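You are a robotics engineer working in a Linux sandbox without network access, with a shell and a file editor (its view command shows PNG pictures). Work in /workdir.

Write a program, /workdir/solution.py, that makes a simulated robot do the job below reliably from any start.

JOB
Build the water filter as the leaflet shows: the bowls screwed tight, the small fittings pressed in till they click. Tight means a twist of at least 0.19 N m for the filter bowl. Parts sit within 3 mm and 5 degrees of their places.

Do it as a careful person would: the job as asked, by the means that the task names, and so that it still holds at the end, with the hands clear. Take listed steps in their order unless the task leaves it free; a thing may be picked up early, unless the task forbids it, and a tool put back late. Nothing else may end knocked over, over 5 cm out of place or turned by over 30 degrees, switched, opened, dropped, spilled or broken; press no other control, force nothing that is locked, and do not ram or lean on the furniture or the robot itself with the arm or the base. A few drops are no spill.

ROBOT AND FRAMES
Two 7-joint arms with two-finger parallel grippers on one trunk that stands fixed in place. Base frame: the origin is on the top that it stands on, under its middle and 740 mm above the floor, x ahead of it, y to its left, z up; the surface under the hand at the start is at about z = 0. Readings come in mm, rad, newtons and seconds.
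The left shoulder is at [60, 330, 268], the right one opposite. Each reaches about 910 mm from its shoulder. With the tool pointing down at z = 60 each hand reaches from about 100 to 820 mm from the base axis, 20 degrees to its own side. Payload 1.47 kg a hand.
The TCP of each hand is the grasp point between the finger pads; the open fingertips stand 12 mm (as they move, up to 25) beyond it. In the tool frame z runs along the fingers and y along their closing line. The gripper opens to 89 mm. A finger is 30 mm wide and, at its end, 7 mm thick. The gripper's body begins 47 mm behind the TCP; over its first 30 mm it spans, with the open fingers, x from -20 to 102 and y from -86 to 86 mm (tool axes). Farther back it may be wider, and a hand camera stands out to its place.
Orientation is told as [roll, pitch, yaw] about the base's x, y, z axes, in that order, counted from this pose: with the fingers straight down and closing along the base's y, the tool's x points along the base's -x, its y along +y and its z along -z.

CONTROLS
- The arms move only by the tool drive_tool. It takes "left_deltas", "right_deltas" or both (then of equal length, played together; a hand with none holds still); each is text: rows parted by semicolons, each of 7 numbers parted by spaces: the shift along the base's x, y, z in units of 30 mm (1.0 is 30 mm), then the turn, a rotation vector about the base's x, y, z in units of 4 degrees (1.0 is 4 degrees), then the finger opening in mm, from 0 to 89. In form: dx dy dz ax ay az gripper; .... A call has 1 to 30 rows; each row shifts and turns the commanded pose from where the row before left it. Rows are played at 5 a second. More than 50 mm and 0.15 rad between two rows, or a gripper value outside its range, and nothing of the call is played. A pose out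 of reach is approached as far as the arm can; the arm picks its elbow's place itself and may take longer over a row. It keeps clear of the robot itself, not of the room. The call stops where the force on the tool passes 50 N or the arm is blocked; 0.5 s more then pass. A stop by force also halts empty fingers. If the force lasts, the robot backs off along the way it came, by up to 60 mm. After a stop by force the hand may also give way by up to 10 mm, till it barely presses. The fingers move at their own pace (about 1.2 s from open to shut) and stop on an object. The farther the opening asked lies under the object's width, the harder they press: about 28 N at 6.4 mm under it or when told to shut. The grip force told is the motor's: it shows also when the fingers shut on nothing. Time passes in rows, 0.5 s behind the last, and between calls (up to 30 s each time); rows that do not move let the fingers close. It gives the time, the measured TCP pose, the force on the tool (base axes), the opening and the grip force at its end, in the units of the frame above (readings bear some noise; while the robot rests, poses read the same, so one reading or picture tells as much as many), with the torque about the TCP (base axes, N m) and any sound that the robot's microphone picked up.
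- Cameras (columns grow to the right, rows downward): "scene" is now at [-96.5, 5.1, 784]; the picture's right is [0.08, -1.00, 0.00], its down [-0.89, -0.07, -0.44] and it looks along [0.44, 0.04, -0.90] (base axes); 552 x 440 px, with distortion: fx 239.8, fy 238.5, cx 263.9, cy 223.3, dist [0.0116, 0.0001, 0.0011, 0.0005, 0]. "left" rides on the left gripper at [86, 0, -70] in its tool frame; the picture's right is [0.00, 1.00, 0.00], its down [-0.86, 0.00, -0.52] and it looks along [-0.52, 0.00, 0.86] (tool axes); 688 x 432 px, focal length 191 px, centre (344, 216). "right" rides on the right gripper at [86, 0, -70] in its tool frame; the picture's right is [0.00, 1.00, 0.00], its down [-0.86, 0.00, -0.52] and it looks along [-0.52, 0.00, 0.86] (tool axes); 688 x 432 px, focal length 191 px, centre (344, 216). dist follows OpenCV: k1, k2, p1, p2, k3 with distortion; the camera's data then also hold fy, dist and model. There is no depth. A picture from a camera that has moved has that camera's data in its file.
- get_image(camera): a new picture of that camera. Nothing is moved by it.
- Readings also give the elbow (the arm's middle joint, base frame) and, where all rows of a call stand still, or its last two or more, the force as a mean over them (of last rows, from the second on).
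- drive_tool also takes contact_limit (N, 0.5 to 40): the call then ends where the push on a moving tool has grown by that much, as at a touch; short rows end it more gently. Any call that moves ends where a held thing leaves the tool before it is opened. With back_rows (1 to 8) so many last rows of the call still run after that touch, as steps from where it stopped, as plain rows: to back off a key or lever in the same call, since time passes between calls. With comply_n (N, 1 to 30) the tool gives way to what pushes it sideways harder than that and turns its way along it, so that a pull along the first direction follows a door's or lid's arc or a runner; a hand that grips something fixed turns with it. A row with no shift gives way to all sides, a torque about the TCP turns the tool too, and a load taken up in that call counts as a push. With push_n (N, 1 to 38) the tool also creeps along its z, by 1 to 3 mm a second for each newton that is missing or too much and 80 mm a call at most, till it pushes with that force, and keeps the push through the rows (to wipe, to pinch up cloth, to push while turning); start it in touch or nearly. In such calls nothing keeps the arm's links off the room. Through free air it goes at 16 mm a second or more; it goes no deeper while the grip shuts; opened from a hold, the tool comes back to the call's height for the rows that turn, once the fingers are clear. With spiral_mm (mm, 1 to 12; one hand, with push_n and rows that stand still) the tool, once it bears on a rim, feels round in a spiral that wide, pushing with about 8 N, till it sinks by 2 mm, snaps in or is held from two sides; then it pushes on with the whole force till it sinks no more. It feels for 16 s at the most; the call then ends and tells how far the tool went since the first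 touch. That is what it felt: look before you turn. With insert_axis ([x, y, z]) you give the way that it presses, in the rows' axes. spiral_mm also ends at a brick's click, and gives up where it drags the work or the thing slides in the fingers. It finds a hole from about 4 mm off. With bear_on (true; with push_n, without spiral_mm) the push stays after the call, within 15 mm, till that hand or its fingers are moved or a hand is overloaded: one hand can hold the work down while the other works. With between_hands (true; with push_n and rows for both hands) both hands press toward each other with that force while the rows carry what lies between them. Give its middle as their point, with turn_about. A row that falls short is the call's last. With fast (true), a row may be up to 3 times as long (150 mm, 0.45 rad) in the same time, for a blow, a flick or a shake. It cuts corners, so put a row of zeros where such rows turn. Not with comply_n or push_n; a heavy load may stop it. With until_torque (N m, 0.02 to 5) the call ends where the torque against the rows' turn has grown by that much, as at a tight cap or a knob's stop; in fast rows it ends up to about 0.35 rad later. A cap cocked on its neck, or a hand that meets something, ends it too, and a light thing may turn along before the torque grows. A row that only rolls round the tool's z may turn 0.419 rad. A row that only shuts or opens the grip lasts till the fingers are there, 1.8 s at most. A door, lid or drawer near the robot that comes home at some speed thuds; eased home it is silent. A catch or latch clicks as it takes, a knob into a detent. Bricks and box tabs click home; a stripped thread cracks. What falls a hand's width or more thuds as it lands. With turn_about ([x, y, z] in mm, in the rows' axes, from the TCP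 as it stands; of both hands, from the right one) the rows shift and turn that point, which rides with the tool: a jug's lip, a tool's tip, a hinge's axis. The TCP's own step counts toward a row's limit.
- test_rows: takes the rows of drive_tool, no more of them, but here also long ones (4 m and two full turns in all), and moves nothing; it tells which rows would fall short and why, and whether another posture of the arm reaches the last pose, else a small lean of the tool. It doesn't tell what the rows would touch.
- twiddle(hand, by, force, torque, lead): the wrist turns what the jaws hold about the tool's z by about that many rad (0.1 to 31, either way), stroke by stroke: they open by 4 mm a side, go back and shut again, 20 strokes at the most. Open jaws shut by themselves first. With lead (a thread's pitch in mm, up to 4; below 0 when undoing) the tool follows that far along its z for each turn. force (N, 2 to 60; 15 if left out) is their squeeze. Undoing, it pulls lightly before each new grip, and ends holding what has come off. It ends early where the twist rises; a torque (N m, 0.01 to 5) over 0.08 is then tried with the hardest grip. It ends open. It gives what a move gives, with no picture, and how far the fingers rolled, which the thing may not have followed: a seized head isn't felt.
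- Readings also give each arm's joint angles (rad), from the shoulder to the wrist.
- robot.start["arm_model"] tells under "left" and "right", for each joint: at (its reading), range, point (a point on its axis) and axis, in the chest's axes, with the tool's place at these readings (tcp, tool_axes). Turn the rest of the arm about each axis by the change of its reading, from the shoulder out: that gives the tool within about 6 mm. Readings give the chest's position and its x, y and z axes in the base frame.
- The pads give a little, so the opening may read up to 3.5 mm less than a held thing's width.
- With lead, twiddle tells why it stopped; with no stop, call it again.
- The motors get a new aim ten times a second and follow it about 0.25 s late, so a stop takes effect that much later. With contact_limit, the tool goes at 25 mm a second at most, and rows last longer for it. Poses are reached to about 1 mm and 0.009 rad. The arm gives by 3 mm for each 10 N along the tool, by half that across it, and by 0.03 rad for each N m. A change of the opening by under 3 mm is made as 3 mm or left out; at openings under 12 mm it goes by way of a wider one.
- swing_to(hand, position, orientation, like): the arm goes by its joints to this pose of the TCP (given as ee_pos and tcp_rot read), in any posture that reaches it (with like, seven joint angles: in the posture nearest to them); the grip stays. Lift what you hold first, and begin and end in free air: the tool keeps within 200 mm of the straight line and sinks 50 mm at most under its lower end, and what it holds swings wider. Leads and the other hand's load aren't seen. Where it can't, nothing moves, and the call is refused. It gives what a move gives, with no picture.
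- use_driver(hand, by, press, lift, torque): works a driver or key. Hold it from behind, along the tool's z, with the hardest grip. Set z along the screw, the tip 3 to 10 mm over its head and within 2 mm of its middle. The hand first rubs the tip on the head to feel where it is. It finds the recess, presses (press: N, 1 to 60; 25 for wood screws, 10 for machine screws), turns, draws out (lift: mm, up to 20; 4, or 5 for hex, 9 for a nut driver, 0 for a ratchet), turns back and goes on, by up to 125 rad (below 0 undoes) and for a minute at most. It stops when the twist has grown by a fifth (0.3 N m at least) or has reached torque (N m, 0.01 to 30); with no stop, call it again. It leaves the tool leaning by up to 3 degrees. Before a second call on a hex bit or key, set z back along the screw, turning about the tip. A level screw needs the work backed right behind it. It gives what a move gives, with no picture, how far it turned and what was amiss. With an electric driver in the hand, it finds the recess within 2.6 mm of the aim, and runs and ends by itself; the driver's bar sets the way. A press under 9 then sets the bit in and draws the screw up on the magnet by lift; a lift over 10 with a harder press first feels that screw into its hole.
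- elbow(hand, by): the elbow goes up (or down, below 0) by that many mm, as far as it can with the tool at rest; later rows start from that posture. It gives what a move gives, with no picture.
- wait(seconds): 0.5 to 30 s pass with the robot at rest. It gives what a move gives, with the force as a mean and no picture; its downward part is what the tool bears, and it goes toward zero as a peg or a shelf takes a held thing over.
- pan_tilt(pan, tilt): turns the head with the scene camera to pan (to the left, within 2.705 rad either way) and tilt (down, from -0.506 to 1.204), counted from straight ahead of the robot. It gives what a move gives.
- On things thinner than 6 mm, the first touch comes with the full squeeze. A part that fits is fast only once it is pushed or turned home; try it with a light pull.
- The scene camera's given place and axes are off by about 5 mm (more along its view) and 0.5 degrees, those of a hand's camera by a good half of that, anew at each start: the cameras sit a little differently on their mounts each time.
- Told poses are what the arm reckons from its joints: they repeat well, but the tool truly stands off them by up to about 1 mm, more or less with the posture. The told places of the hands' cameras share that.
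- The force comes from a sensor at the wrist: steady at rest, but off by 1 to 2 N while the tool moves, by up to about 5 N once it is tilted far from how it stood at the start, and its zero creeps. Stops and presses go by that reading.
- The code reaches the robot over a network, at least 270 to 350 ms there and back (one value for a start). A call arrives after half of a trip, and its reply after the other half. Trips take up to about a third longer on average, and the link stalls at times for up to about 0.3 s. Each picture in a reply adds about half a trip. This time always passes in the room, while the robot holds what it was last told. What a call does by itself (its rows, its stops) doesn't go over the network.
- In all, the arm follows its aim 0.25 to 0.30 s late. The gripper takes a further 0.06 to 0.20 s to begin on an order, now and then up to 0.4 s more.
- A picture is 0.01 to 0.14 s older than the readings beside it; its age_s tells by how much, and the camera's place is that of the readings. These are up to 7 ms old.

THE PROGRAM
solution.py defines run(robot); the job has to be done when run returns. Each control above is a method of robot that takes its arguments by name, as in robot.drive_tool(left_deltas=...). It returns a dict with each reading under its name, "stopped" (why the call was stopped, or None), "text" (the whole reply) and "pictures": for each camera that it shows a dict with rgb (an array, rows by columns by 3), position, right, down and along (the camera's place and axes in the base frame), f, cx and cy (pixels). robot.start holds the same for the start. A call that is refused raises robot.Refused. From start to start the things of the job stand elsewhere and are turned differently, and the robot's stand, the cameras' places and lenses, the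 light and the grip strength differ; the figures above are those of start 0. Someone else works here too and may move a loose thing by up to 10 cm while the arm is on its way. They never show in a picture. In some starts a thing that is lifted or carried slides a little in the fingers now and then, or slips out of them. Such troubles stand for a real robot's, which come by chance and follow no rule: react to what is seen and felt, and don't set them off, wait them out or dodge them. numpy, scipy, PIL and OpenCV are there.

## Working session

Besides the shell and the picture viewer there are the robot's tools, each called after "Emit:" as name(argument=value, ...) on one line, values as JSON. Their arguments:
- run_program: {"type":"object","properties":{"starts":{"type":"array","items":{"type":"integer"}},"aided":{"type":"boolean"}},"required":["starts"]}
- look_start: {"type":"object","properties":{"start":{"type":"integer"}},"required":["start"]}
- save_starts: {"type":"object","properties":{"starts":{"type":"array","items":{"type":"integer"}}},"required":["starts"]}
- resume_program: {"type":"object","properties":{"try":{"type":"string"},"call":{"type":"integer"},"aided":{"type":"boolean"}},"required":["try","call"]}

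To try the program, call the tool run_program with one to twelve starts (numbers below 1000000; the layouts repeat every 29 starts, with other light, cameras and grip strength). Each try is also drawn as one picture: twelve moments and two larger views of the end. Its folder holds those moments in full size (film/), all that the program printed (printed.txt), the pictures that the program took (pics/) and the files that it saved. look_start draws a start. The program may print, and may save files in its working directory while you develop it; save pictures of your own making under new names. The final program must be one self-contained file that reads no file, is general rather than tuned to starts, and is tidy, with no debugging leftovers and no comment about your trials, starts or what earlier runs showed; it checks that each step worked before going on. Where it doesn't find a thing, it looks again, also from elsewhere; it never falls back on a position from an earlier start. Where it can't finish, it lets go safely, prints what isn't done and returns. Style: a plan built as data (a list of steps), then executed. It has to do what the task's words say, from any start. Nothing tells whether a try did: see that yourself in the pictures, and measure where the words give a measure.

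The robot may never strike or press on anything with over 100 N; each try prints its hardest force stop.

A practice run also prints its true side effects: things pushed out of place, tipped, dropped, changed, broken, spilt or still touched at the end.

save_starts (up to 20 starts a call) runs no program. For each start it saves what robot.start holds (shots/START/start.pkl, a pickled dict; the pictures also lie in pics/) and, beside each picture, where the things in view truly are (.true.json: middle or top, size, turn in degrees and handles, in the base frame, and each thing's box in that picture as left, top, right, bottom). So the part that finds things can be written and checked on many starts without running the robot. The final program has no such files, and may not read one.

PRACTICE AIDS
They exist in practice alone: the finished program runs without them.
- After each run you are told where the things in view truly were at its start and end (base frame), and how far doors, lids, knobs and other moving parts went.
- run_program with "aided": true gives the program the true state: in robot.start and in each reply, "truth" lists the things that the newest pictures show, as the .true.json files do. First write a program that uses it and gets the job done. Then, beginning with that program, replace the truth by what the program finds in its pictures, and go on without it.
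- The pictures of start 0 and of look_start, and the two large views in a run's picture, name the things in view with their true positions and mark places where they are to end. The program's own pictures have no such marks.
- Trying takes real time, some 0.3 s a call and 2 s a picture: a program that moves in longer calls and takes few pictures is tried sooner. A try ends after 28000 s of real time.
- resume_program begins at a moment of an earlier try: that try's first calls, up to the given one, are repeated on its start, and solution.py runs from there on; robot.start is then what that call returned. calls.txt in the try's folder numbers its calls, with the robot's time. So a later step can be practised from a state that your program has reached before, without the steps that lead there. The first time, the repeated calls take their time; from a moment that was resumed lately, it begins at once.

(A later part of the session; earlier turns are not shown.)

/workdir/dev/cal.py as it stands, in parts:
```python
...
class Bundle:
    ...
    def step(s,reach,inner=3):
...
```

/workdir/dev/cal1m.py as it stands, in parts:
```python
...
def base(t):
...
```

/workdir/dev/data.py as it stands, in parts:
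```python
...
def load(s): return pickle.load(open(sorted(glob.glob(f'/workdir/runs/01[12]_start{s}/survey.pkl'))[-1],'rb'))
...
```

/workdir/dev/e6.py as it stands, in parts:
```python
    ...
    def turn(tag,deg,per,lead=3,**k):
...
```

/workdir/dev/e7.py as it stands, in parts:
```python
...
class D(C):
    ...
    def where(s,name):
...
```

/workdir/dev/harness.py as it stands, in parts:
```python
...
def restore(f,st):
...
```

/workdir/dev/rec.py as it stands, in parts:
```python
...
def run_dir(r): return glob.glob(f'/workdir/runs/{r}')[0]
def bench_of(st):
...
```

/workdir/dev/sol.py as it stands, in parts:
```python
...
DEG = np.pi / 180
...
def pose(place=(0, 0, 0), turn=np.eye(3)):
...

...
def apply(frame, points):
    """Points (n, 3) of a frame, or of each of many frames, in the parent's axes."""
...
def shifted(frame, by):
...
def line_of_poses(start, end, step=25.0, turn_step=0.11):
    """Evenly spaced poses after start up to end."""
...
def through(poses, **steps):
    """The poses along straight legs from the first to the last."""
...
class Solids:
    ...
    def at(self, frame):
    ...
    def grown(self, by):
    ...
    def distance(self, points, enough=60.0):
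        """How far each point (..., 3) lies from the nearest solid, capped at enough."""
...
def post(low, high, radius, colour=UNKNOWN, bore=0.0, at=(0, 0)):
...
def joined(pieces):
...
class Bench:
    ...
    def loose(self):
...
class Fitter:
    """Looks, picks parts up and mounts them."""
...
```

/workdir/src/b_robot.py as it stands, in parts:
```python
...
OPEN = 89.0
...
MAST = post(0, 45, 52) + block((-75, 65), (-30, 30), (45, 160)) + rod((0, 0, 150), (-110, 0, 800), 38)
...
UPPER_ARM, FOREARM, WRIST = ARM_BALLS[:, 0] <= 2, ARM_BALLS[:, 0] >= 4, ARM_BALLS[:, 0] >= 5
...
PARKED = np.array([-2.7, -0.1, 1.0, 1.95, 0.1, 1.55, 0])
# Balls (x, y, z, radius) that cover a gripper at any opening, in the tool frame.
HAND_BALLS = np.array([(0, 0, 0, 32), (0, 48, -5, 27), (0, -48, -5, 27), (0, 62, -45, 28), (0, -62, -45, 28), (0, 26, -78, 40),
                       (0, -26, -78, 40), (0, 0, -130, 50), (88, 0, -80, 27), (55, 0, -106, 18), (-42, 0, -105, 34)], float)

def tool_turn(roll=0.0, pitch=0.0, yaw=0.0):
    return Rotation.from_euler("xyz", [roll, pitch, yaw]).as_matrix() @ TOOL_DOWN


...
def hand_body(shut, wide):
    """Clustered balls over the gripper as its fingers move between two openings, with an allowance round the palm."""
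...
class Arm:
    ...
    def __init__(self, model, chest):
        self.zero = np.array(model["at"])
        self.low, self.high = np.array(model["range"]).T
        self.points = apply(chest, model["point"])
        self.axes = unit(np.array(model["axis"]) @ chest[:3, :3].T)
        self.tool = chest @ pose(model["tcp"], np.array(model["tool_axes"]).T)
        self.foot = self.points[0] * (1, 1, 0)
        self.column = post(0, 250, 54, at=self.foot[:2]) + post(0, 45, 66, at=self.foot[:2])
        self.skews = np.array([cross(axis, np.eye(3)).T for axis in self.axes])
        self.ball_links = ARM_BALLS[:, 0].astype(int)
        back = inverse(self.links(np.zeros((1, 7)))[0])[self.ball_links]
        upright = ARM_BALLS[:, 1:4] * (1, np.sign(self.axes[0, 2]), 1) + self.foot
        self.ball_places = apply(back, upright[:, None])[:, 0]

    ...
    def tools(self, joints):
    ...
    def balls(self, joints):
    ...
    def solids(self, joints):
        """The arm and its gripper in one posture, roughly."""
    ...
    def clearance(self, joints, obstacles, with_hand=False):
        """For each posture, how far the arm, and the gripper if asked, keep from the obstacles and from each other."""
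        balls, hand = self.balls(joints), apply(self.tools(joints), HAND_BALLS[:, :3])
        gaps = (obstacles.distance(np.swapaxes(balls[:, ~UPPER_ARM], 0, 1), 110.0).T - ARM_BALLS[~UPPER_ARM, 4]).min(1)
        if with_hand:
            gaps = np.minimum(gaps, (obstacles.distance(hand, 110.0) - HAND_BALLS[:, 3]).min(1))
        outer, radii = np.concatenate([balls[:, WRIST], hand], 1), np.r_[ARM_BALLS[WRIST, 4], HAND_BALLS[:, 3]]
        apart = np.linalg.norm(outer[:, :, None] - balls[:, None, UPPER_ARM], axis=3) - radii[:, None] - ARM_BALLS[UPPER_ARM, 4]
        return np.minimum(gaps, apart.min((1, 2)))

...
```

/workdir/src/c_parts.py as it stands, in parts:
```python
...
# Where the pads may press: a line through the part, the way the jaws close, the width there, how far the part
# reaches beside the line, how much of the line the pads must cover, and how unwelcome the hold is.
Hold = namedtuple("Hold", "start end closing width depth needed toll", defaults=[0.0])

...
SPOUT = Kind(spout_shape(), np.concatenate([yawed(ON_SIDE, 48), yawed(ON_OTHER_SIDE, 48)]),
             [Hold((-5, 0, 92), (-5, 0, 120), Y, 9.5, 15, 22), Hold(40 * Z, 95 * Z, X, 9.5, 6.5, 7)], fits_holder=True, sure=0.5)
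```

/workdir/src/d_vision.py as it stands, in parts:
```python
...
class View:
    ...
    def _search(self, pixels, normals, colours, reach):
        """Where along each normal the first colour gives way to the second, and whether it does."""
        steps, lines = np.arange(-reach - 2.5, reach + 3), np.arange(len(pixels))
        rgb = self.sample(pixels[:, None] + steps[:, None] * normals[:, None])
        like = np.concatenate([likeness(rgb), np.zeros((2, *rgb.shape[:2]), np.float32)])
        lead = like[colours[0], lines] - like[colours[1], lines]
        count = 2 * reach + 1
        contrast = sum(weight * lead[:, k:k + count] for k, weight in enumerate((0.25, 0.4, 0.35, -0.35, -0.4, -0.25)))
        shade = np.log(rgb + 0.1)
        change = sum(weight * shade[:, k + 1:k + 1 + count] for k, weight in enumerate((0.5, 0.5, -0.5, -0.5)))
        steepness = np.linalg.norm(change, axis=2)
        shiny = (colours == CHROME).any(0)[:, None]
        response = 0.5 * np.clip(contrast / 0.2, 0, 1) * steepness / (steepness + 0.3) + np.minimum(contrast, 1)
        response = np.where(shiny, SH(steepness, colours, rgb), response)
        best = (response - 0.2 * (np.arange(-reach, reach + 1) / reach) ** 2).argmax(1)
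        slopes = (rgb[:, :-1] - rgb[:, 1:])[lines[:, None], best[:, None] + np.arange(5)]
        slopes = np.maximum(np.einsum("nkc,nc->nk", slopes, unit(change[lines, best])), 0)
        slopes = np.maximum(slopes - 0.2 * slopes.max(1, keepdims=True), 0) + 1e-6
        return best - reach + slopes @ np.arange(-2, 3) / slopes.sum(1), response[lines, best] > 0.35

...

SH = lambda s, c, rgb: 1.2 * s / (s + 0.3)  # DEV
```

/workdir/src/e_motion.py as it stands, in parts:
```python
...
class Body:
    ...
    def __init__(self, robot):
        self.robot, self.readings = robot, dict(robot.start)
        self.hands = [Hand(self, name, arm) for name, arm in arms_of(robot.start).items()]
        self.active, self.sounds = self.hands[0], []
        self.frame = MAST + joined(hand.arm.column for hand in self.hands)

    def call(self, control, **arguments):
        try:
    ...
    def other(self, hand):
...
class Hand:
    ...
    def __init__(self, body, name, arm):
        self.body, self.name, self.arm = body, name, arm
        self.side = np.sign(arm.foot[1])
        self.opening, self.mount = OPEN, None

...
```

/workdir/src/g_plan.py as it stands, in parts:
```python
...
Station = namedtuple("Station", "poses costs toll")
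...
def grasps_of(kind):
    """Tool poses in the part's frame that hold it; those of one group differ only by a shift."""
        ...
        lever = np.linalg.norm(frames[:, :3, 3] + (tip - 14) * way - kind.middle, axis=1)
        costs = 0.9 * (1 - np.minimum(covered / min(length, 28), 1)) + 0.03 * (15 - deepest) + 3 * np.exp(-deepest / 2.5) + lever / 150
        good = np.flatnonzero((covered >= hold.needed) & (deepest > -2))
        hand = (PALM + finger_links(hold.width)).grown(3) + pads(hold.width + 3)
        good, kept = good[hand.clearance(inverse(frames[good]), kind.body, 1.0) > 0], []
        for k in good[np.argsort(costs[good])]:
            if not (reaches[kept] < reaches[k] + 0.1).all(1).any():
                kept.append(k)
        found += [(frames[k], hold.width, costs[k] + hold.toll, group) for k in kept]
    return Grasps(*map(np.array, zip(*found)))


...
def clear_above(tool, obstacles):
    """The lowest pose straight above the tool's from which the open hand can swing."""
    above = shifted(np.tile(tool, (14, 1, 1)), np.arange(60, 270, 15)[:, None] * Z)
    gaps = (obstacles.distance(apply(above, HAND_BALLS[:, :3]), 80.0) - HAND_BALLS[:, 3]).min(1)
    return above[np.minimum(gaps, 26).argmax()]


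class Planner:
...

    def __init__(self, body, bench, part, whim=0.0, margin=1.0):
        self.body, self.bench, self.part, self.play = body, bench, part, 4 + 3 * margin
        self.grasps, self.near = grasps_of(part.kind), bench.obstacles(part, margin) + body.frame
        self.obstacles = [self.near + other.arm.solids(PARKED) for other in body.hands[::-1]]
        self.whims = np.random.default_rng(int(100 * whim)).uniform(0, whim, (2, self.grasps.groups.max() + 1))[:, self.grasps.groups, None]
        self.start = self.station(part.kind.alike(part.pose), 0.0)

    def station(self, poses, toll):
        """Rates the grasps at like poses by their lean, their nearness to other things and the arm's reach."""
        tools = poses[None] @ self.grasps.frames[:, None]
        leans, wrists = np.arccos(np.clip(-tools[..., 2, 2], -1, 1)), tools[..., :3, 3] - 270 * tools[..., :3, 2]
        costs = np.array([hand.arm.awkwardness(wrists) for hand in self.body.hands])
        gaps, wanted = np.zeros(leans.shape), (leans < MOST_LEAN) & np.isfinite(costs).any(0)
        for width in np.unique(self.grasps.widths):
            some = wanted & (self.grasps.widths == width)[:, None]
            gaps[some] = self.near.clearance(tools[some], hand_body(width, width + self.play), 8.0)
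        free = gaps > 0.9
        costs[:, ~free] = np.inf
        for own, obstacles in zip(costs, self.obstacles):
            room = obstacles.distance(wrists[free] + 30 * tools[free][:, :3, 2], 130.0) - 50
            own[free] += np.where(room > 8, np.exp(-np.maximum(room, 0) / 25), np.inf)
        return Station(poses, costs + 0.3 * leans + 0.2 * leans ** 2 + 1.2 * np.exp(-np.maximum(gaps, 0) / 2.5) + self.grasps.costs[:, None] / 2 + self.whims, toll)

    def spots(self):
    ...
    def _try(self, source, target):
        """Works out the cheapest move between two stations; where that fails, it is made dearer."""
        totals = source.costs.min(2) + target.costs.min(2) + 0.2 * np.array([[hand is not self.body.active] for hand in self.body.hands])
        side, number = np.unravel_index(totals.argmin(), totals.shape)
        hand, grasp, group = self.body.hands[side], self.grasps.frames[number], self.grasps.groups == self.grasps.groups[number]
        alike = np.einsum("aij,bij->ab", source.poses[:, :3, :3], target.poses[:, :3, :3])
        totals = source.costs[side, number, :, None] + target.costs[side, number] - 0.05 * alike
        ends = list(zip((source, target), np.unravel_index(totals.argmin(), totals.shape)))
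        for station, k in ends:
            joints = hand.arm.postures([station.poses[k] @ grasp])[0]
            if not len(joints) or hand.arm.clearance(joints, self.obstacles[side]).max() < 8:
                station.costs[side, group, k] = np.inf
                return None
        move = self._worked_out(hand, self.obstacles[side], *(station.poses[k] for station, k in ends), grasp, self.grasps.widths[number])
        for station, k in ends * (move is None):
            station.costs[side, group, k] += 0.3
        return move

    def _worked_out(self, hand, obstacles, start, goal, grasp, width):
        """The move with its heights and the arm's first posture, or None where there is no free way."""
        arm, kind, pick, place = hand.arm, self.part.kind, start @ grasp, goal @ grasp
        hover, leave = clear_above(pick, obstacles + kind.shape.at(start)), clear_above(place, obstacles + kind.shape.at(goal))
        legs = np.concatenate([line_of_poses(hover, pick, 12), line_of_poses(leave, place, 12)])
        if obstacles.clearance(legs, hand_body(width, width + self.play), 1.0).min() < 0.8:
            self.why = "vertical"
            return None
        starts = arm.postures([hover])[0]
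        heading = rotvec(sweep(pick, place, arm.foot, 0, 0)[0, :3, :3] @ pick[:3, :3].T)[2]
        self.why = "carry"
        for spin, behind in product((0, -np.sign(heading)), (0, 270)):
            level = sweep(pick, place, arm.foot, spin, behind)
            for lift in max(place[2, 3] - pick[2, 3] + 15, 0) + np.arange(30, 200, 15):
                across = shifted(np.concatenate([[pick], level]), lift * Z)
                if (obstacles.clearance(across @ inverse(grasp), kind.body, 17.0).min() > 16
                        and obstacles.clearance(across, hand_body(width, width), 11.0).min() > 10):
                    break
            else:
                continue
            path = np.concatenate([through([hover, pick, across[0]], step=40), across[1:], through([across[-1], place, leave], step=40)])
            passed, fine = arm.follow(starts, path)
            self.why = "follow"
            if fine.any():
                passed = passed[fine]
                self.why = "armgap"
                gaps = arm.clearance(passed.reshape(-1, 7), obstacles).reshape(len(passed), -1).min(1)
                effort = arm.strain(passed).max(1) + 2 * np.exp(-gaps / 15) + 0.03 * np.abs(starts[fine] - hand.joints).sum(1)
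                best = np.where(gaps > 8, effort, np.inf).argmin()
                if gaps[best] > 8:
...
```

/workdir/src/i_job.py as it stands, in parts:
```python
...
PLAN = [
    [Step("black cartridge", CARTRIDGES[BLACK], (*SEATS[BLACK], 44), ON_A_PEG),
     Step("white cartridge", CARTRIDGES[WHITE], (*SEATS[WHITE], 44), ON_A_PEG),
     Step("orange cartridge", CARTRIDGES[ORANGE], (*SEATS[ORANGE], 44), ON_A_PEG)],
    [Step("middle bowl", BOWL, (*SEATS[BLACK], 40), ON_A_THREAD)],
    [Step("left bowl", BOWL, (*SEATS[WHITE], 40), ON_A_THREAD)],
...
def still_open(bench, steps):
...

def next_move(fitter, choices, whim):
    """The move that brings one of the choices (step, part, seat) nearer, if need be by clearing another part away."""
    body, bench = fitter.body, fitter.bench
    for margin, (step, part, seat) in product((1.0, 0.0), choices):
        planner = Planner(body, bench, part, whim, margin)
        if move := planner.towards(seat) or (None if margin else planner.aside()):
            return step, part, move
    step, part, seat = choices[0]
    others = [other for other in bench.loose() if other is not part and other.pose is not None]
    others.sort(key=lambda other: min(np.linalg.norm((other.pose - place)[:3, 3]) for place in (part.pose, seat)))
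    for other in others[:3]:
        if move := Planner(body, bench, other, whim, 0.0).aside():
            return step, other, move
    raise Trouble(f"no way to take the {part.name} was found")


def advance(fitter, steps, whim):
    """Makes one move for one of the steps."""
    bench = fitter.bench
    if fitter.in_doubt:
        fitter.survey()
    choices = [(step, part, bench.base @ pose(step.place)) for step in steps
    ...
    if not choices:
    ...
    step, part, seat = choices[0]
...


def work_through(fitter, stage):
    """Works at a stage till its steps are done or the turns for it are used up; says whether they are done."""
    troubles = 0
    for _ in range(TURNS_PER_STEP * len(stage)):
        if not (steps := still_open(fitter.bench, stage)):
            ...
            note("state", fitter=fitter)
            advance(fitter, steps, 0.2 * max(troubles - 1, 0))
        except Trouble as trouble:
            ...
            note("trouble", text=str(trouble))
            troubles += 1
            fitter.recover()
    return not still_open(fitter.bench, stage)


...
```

```bash
cd /workdir && export OMP_NUM_THREADS=1 OPENBLAS_NUM_THREADS=1 && python3 - <<'E'
def sub(f,a,b,n=1):
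    s=open(f).read(); assert a in s,(f,a); open(f,'w').write(s.replace(a,b,n))
f='src/d_vision.py'
sub(f,'\nSH = lambda s, c, rgb: 1.2 * s / (s + 0.3)  # DEV\n','')
sub(f,'''        response = 0.5 * np.clip(contrast / 0.2, 0, 1) * steepness / (steepness + 0.3) + np.minimum(contrast, 1)
        response = np.where(shiny, SH(steepness, colours, rgb), response)
''','''        sharpness = steepness / (steepness + 0.3)
        response = np.where(shiny, 1.2 * sharpness, 0.5 * np.clip(contrast / 0.2, 0, 1) * sharpness + np.minimum(contrast, 1))
''')
f='src/b_robot.py'
s=open(f).read(); a=s.index('HAND_BALLS = '); b=s.index('def tool_turn')
s=s[:a]+'''HAND_BALLS = np.array([(0, 0, 0, 30), (0, 0, -130, 50), (92, 0, -75, 27), (55, 0, -106, 18), (-38, 0, -102, 37)]
                      + [(x, side * y, z, radius) for side in (-1, 1) for x, y, z, radius in
                         ((12, 51, 11, 16), (-12, 51, 11, 16), (0, 52, -15, 24), (0, 66, -48, 28), (0, 36, -90, 44))], float)
# The robot will not bring its parts nearer to each other than this.
KEEP_CLEAR = 13.0


'''+s[b:]
open(f,'w').write(s)
sub(f,'''def tool_turn(''','''def hand_clearance(tools, obstacles):
    """How far the gripper, at any opening, keeps from the obstacles at each of its poses."""
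    return (obstacles.distance(apply(tools, HAND_BALLS[:, :3]), 110.0) - HAND_BALLS[:, 3]).min(-1)


def tool_turn(''')
sub(f,'''        self.column = post(0, 250, 54, at=self.foot[:2]) + post(0, 45, 66, at=self.foot[:2])
''','''        self.column = post(0, 250, 54, at=self.foot[:2]) + post(0, 45, 66, at=self.foot[:2])
        self.guard = joined(post(*size, at=self.foot[:2]) for size in ((0, 250, 54), (0, 115, 60), (35, 90, 66)))
''')
sub(f,'''        balls, hand = self.balls(joints), apply(self.tools(joints), HAND_BALLS[:, :3])
''','''        balls, tools = self.balls(joints), self.tools(joints)
''')
sub(f,'''            gaps = np.minimum(gaps, (obstacles.distance(hand, 110.0) - HAND_BALLS[:, 3]).min(1))
        outer, radii = np.concatenate([balls[:, WRIST], hand], 1), np.r_''','''            gaps = np.minimum(gaps, hand_clearance(tools, obstacles))
        outer, radii = np.concatenate([balls[:, WRIST], apply(tools, HAND_BALLS[:, :3])], 1), np.r_''')
sub(f,"return np.minimum(gaps, apart.min((1, 2)))","return np.minimum(gaps, apart.min((1, 2)) - 3)")
f='src/c_parts.py'
sub(f,'''reaches beside the line, how much of the line the pads must cover, and how unwelcome the hold is.
Hold = namedtuple("Hold", "start end closing width depth needed toll", defaults=[0.0])''','''reaches beside the line, how much of the line the pads must cover, how unwelcome the hold is, and the side from
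# which the part would hide its own foot from the camera.
Hold = namedtuple("Hold", "start end closing width depth needed toll blind", defaults=[0.0, np.zeros(3)])''')
sub(f,"Hold((-5, 0, 92), (-5, 0, 120), Y, 9.5, 15, 22)","Hold((-5, 0, 93), (-5, 0, 121), Y, 9.5, 15, 22, blind=-X)")
sub(f,"Hold(40 * Z, 95 * Z, X, 9.5, 6.5, 7)","Hold(42 * Z, 95 * Z, X, 9.5, 6.5, 7, 0.3)")
f='src/g_plan.py'
sub(f,"costs[k] + hold.toll, group)","costs[k] + hold.toll + 2 * (turn[:, 0] @ hold.blind > 0), group)")
sub(f,'''    gaps = (obstacles.distance(apply(above, HAND_BALLS[:, :3]), 80.0) - HAND_BALLS[:, 3]).min(1)
    return above[np.minimum(gaps, 26).argmax()]
''','''    return above[np.minimum(hand_clearance(above, obstacles), 26).argmax()]


def stand_off(tool, shape, width):
    """The hand round a part, drawn back along its fingers as far as it must be to go straight up past that part."""
    for back in (0, 15, 25, 35, 45):
        place = shifted(tool, -back * tool[:3, 2])
        if shape.clearance(line_of_poses(place, shifted(place, 100 * Z), 5), hand_body(width + 10, width + 10), 1.0).min() > 0:
            break
    return place
''')
sub(f,'''    def __init__(self, body, bench, part, whim=0.0, margin=1.0):
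        self.body, self.bench, self.part, self.play = body, bench, part, 4 + 3 * margin
        self.grasps, self.near = grasps_of(part.kind), bench.obstacles(part, margin) + body.frame
        self.obstacles = [self.near + other.arm.solids(PARKED) for other in body.hands[::-1]]
        self.whims = np.random.default_rng(int(100 * whim)).uniform(0, whim, (2, self.grasps.groups.max() + 1))[:, self.grasps.groups, None]
''','''    def __init__(self, body, bench, part, margin=1.0):
        self.body, self.bench, self.part, self.play = body, bench, part, 4 + 3 * margin
        self.grasps, self.near = grasps_of(part.kind), bench.obstacles(part, margin) + body.frame
        self.limits = [body.guards + other.arm.solids(PARKED) for other in body.hands[::-1]]
        self.obstacles = [self.near + limits.grown(KEEP_CLEAR - 8) for limits in self.limits]
''')
sub(f,'''"""Rates the grasps at like poses by their lean, their nearness to other things and the arm's reach."""''','''"""Rates the grasps at like poses by their lean, their nearness to other things, the arm's reach and past trouble."""''')
sub(f,'''        for own, obstacles in zip(costs, self.obstacles):
            room = obstacles.distance(wrists[free] + 30 * tools[free][:, :3, 2], 130.0) - 50
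            own[free] += np.where(room > 8, np.exp(-np.maximum(room, 0) / 25), np.inf)
        return Station(poses, costs + 0.3 * leans + 0.2 * leans ** 2 + 1.2 * np.exp(-np.maximum(gaps, 0) / 2.5) + self.grasps.costs[:, None] / 2 + self.whims, toll)
''','''        tools, wrists = tools[free], wrists[free]
        for own, hand, obstacles, limits in zip(costs, self.body.hands, self.obstacles, self.limits):
            room = obstacles.distance(wrists + 30 * tools[:, :3, 2], 130.0) - 50
            own[free] += np.where((room > 8) & (hand_clearance(tools, limits) > KEEP_CLEAR), np.exp(-np.maximum(room, 0) / 25), np.inf)
            for failed in hand.failures:
                own[free] += 0.8 * np.exp(-(((tools - failed)[:, :3, 2:] / (0.4, 70)) ** 2).sum((1, 2)))
        return Station(poses, costs + 0.3 * leans + 0.2 * leans ** 2 + 1.2 * np.exp(-np.maximum(gaps, 0) / 2.5) + self.grasps.costs[:, None] / 2, toll)
''')
sub(f,"move = self._worked_out(hand, self.obstacles[side], *","move = self._worked_out(side, *")
sub(f,'''    def _worked_out(self, hand, obstacles, start, goal, grasp, width):''','''    def _worked_out(self, side, start, goal, grasp, width):''')
sub(f,'''        arm, kind, pick, place = hand.arm, self.part.kind, start @ grasp, goal @ grasp
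        hover, leave = clear_above(pick, obstacles + kind.shape.at(start)), clear_above(place, obstacles + kind.shape.at(goal))
        legs = np.concatenate([line_of_poses(hover, pick, 12), line_of_poses(leave, place, 12)])
''','''        hand, obstacles, kind = self.body.hands[side], self.obstacles[side], self.part.kind
        arm, pick, place = hand.arm, start @ grasp, goal @ grasp
        before, after = (stand_off(at @ grasp, kind.shape.at(at), width) for at in (start, goal))
        hover, leave = clear_above(before, obstacles + kind.shape.at(start)), clear_above(after, obstacles + kind.shape.at(goal))
        legs = np.concatenate([through([hover, before, pick], step=12), through([leave, after, place], step=12)])
''')
sub(f,'''            path = np.concatenate([through([hover, pick, across[0]], step=40), across[1:], through([across[-1], place, leave], step=40)])
            passed, fine''','''            path = np.concatenate([through([hover, before, pick, across[0]], step=30), across[1:], through([across[-1], place, after, leave], step=30)])
            self.why = "limits"
            if hand_clearance(path, self.limits[side]).min() < KEEP_CLEAR:
                continue
            passed, fine''')
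sub(f,'''                        and obstacles.clearance(across, hand_body(width, width), 11.0).min() > 10):''','''                        and obstacles.clearance(across, hand_body(width, width), 11.0).min() > 10
                        and hand_clearance(across, self.limits[side]).min() > KEEP_CLEAR):''')
f='src/e_motion.py'
sub(f,'''        self.frame = MAST + joined(hand.arm.column for hand in self.hands)
''','''        self.frame = MAST + joined(hand.arm.column for hand in self.hands)
        self.guards = MAST.grown(-20) + joined(hand.arm.guard for hand in self.hands)
''')
sub(f,"self.opening, self.mount = OPEN, None","self.opening, self.mount, self.failures = OPEN, None, []")
f='src/i_job.py'
sub(f,"def next_move(fitter, choices, whim)","def next_move(fitter, choices)"); sub(f,"part, whim, margin)","part, margin)"); sub(f,"other, whim, 0.0)","other, 0.0)")
sub(f,"def advance(fitter, steps, whim)","def advance(fitter, steps)"); sub(f,"next_move(fitter, choices, whim)","next_move(fitter, choices)")
sub(f,"    troubles = 0\n",""); sub(f,"            troubles += 1\n",""); sub(f,"advance(fitter, steps, 0.2 * max(troubles - 1, 0))","advance(fitter, steps)")
E
bash dev/build.sh; cat >> dev/rec.py <<'E'
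class Dummy:
    class Refused(Exception): pass
    def __init__(s,start): s.start=start
def fitter_at(r,n):
    st=pickle.load(open(f'{run_dir(r)}/state_{n}.pkl','rb')); b=bench_of(st)
    f=Fitter(Dummy(st['readings']),b.parts); harness.restore(f,st); return f
def describe(m):
    if m is None: return 'None'
    A,B=m.start@m.grasp,m.goal@m.grasp
    return '%s %.0f>%.0f@%.0f cam %s w%.0f %s -> %s'%(m.hand.name,np.arccos(-A[2,2].clip(-1,1))/DEG,np.arccos(-B[2,2].clip(-1,1))/DEG,np.arctan2(-B[1,2],-B[0,2])/DEG,'up' if A[2,0]>0 else 'low',m.width,m.start[:3,3].round(),m.goal[:3,3].round())
def choices_of(f):
    b=f.bench; steps=next(s for g in PLAN if (s:=still_open(b,g)))
    c=[(step,part,b.base@pose(step.place)) for step in steps for part in b.loose() if part.kind is step.kind and part.pose is not None]
    return sorted(c,key=lambda c:(steps.index(c[0]),np.linalg.norm((c[1].pose-c[2])[:3,3])))
E
ls runs/014_start{1,3,6,22}/state_* | tr '\n' ' ' | sed 's/runs.014_//g; s/.pkl//g; s/state_//g' | cut -c1-1500
```

```text
start1/0 start1/1028 start1/1068 start1/1108 start1/1154 start1/145 start1/185 start1/225 start1/265 start1/305 start1/345 start1/385 start1/425 start1/465 start1/506 start1/547 start1/587 start1/60 start1/627 start1/666 start1/706 start1/747 start1/787 start1/828 start1/868 start1/908 start1/93 start1/948 start1/97 start1/988 start22/0 start22/116 start22/191 start22/255 start22/266 start22/312 start22/351 start22/390 start22/439 start22/485 start22/589 start22/60 start22/617 start22/642 start22/668 start22/719 start22/789 start22/790 start22/84 start3/0 start3/1004 start3/1049 start3/1095 start3/1140 start3/1185 start3/1230 start3/1275 start3/1323 start3/134 start3/180 start3/226 start3/272 start3/320 start3/365 start3/410 start3/43 start3/456 start3/503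 start3/548 start3/593 start3/639 start3/684 start3/729 start3/774 start3/820 start3/866 start3/89 start3/911 start3/956 start6/0 start6/1058 start6/111 start6/186 start6/250 start6/256 start6/309 start6/361 start6/413 start6/517 start6/550 start6/577 start6/58 start6/602 start6/633 start6/666 start6/692 start6/739 start6/794 start6/83 start6/848 start6/902 start6/994 
```

```bash
cd /workdir && wc -l src/*.py dev/*.py && cat dev/build.sh
```

```text
   283 src/a_geom.py
   205 src/b_robot.py
   122 src/c_parts.py
   239 src/d_vision.py
   129 src/e_motion.py
   145 src/f_bench.py
   227 src/g_plan.py
   302 src/h_work.py
    95 src/i_job.py
    58 dev/cal.py
    26 dev/cal1.py
    10 dev/cal1m.py
    52 dev/cal2.py
    20 dev/collect.py
    34 dev/data.py
    31 dev/det.py
    14 dev/e1.py
    28 dev/e2.py
    33 dev/e3.py
    34 dev/e4.py
    24 dev/e5.py
    37 dev/e6.py
    44 dev/e7.py
    35 dev/e8.py
    82 dev/harness.py
    18 dev/init.py
    26 dev/kin.py
    29 dev/lab.py
     7 dev/lab2.py
    31 dev/lib.py
    11 dev/mont.py
    52 dev/pfit.py
    38 dev/pfit2.py
     8 dev/pic.py
    60 dev/plan.py
    30 dev/probe.py
    48 dev/rec.py
  1747 dev/sol.py
     8 dev/summ.py
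    14 dev/t1.py
    22 dev/t10.py
     9 dev/t11.py
    22 dev/t12.py
    15 dev/t13.py
    19 dev/t14.py
     5 dev/t15.py
     6 dev/t16.py
    31 dev/t2.py
    33 dev/t20.py
    19 dev/t3.py
    16 dev/t4.py
    24 dev/t5.py
    26 dev/t6.py
     8 dev/t7.py
     8 dev/t8.py
     9 dev/t9.py
  4708 total
#!/bin/bash
cd /workdir; cat src/[a-z]_*.py > dev/sol.py
```

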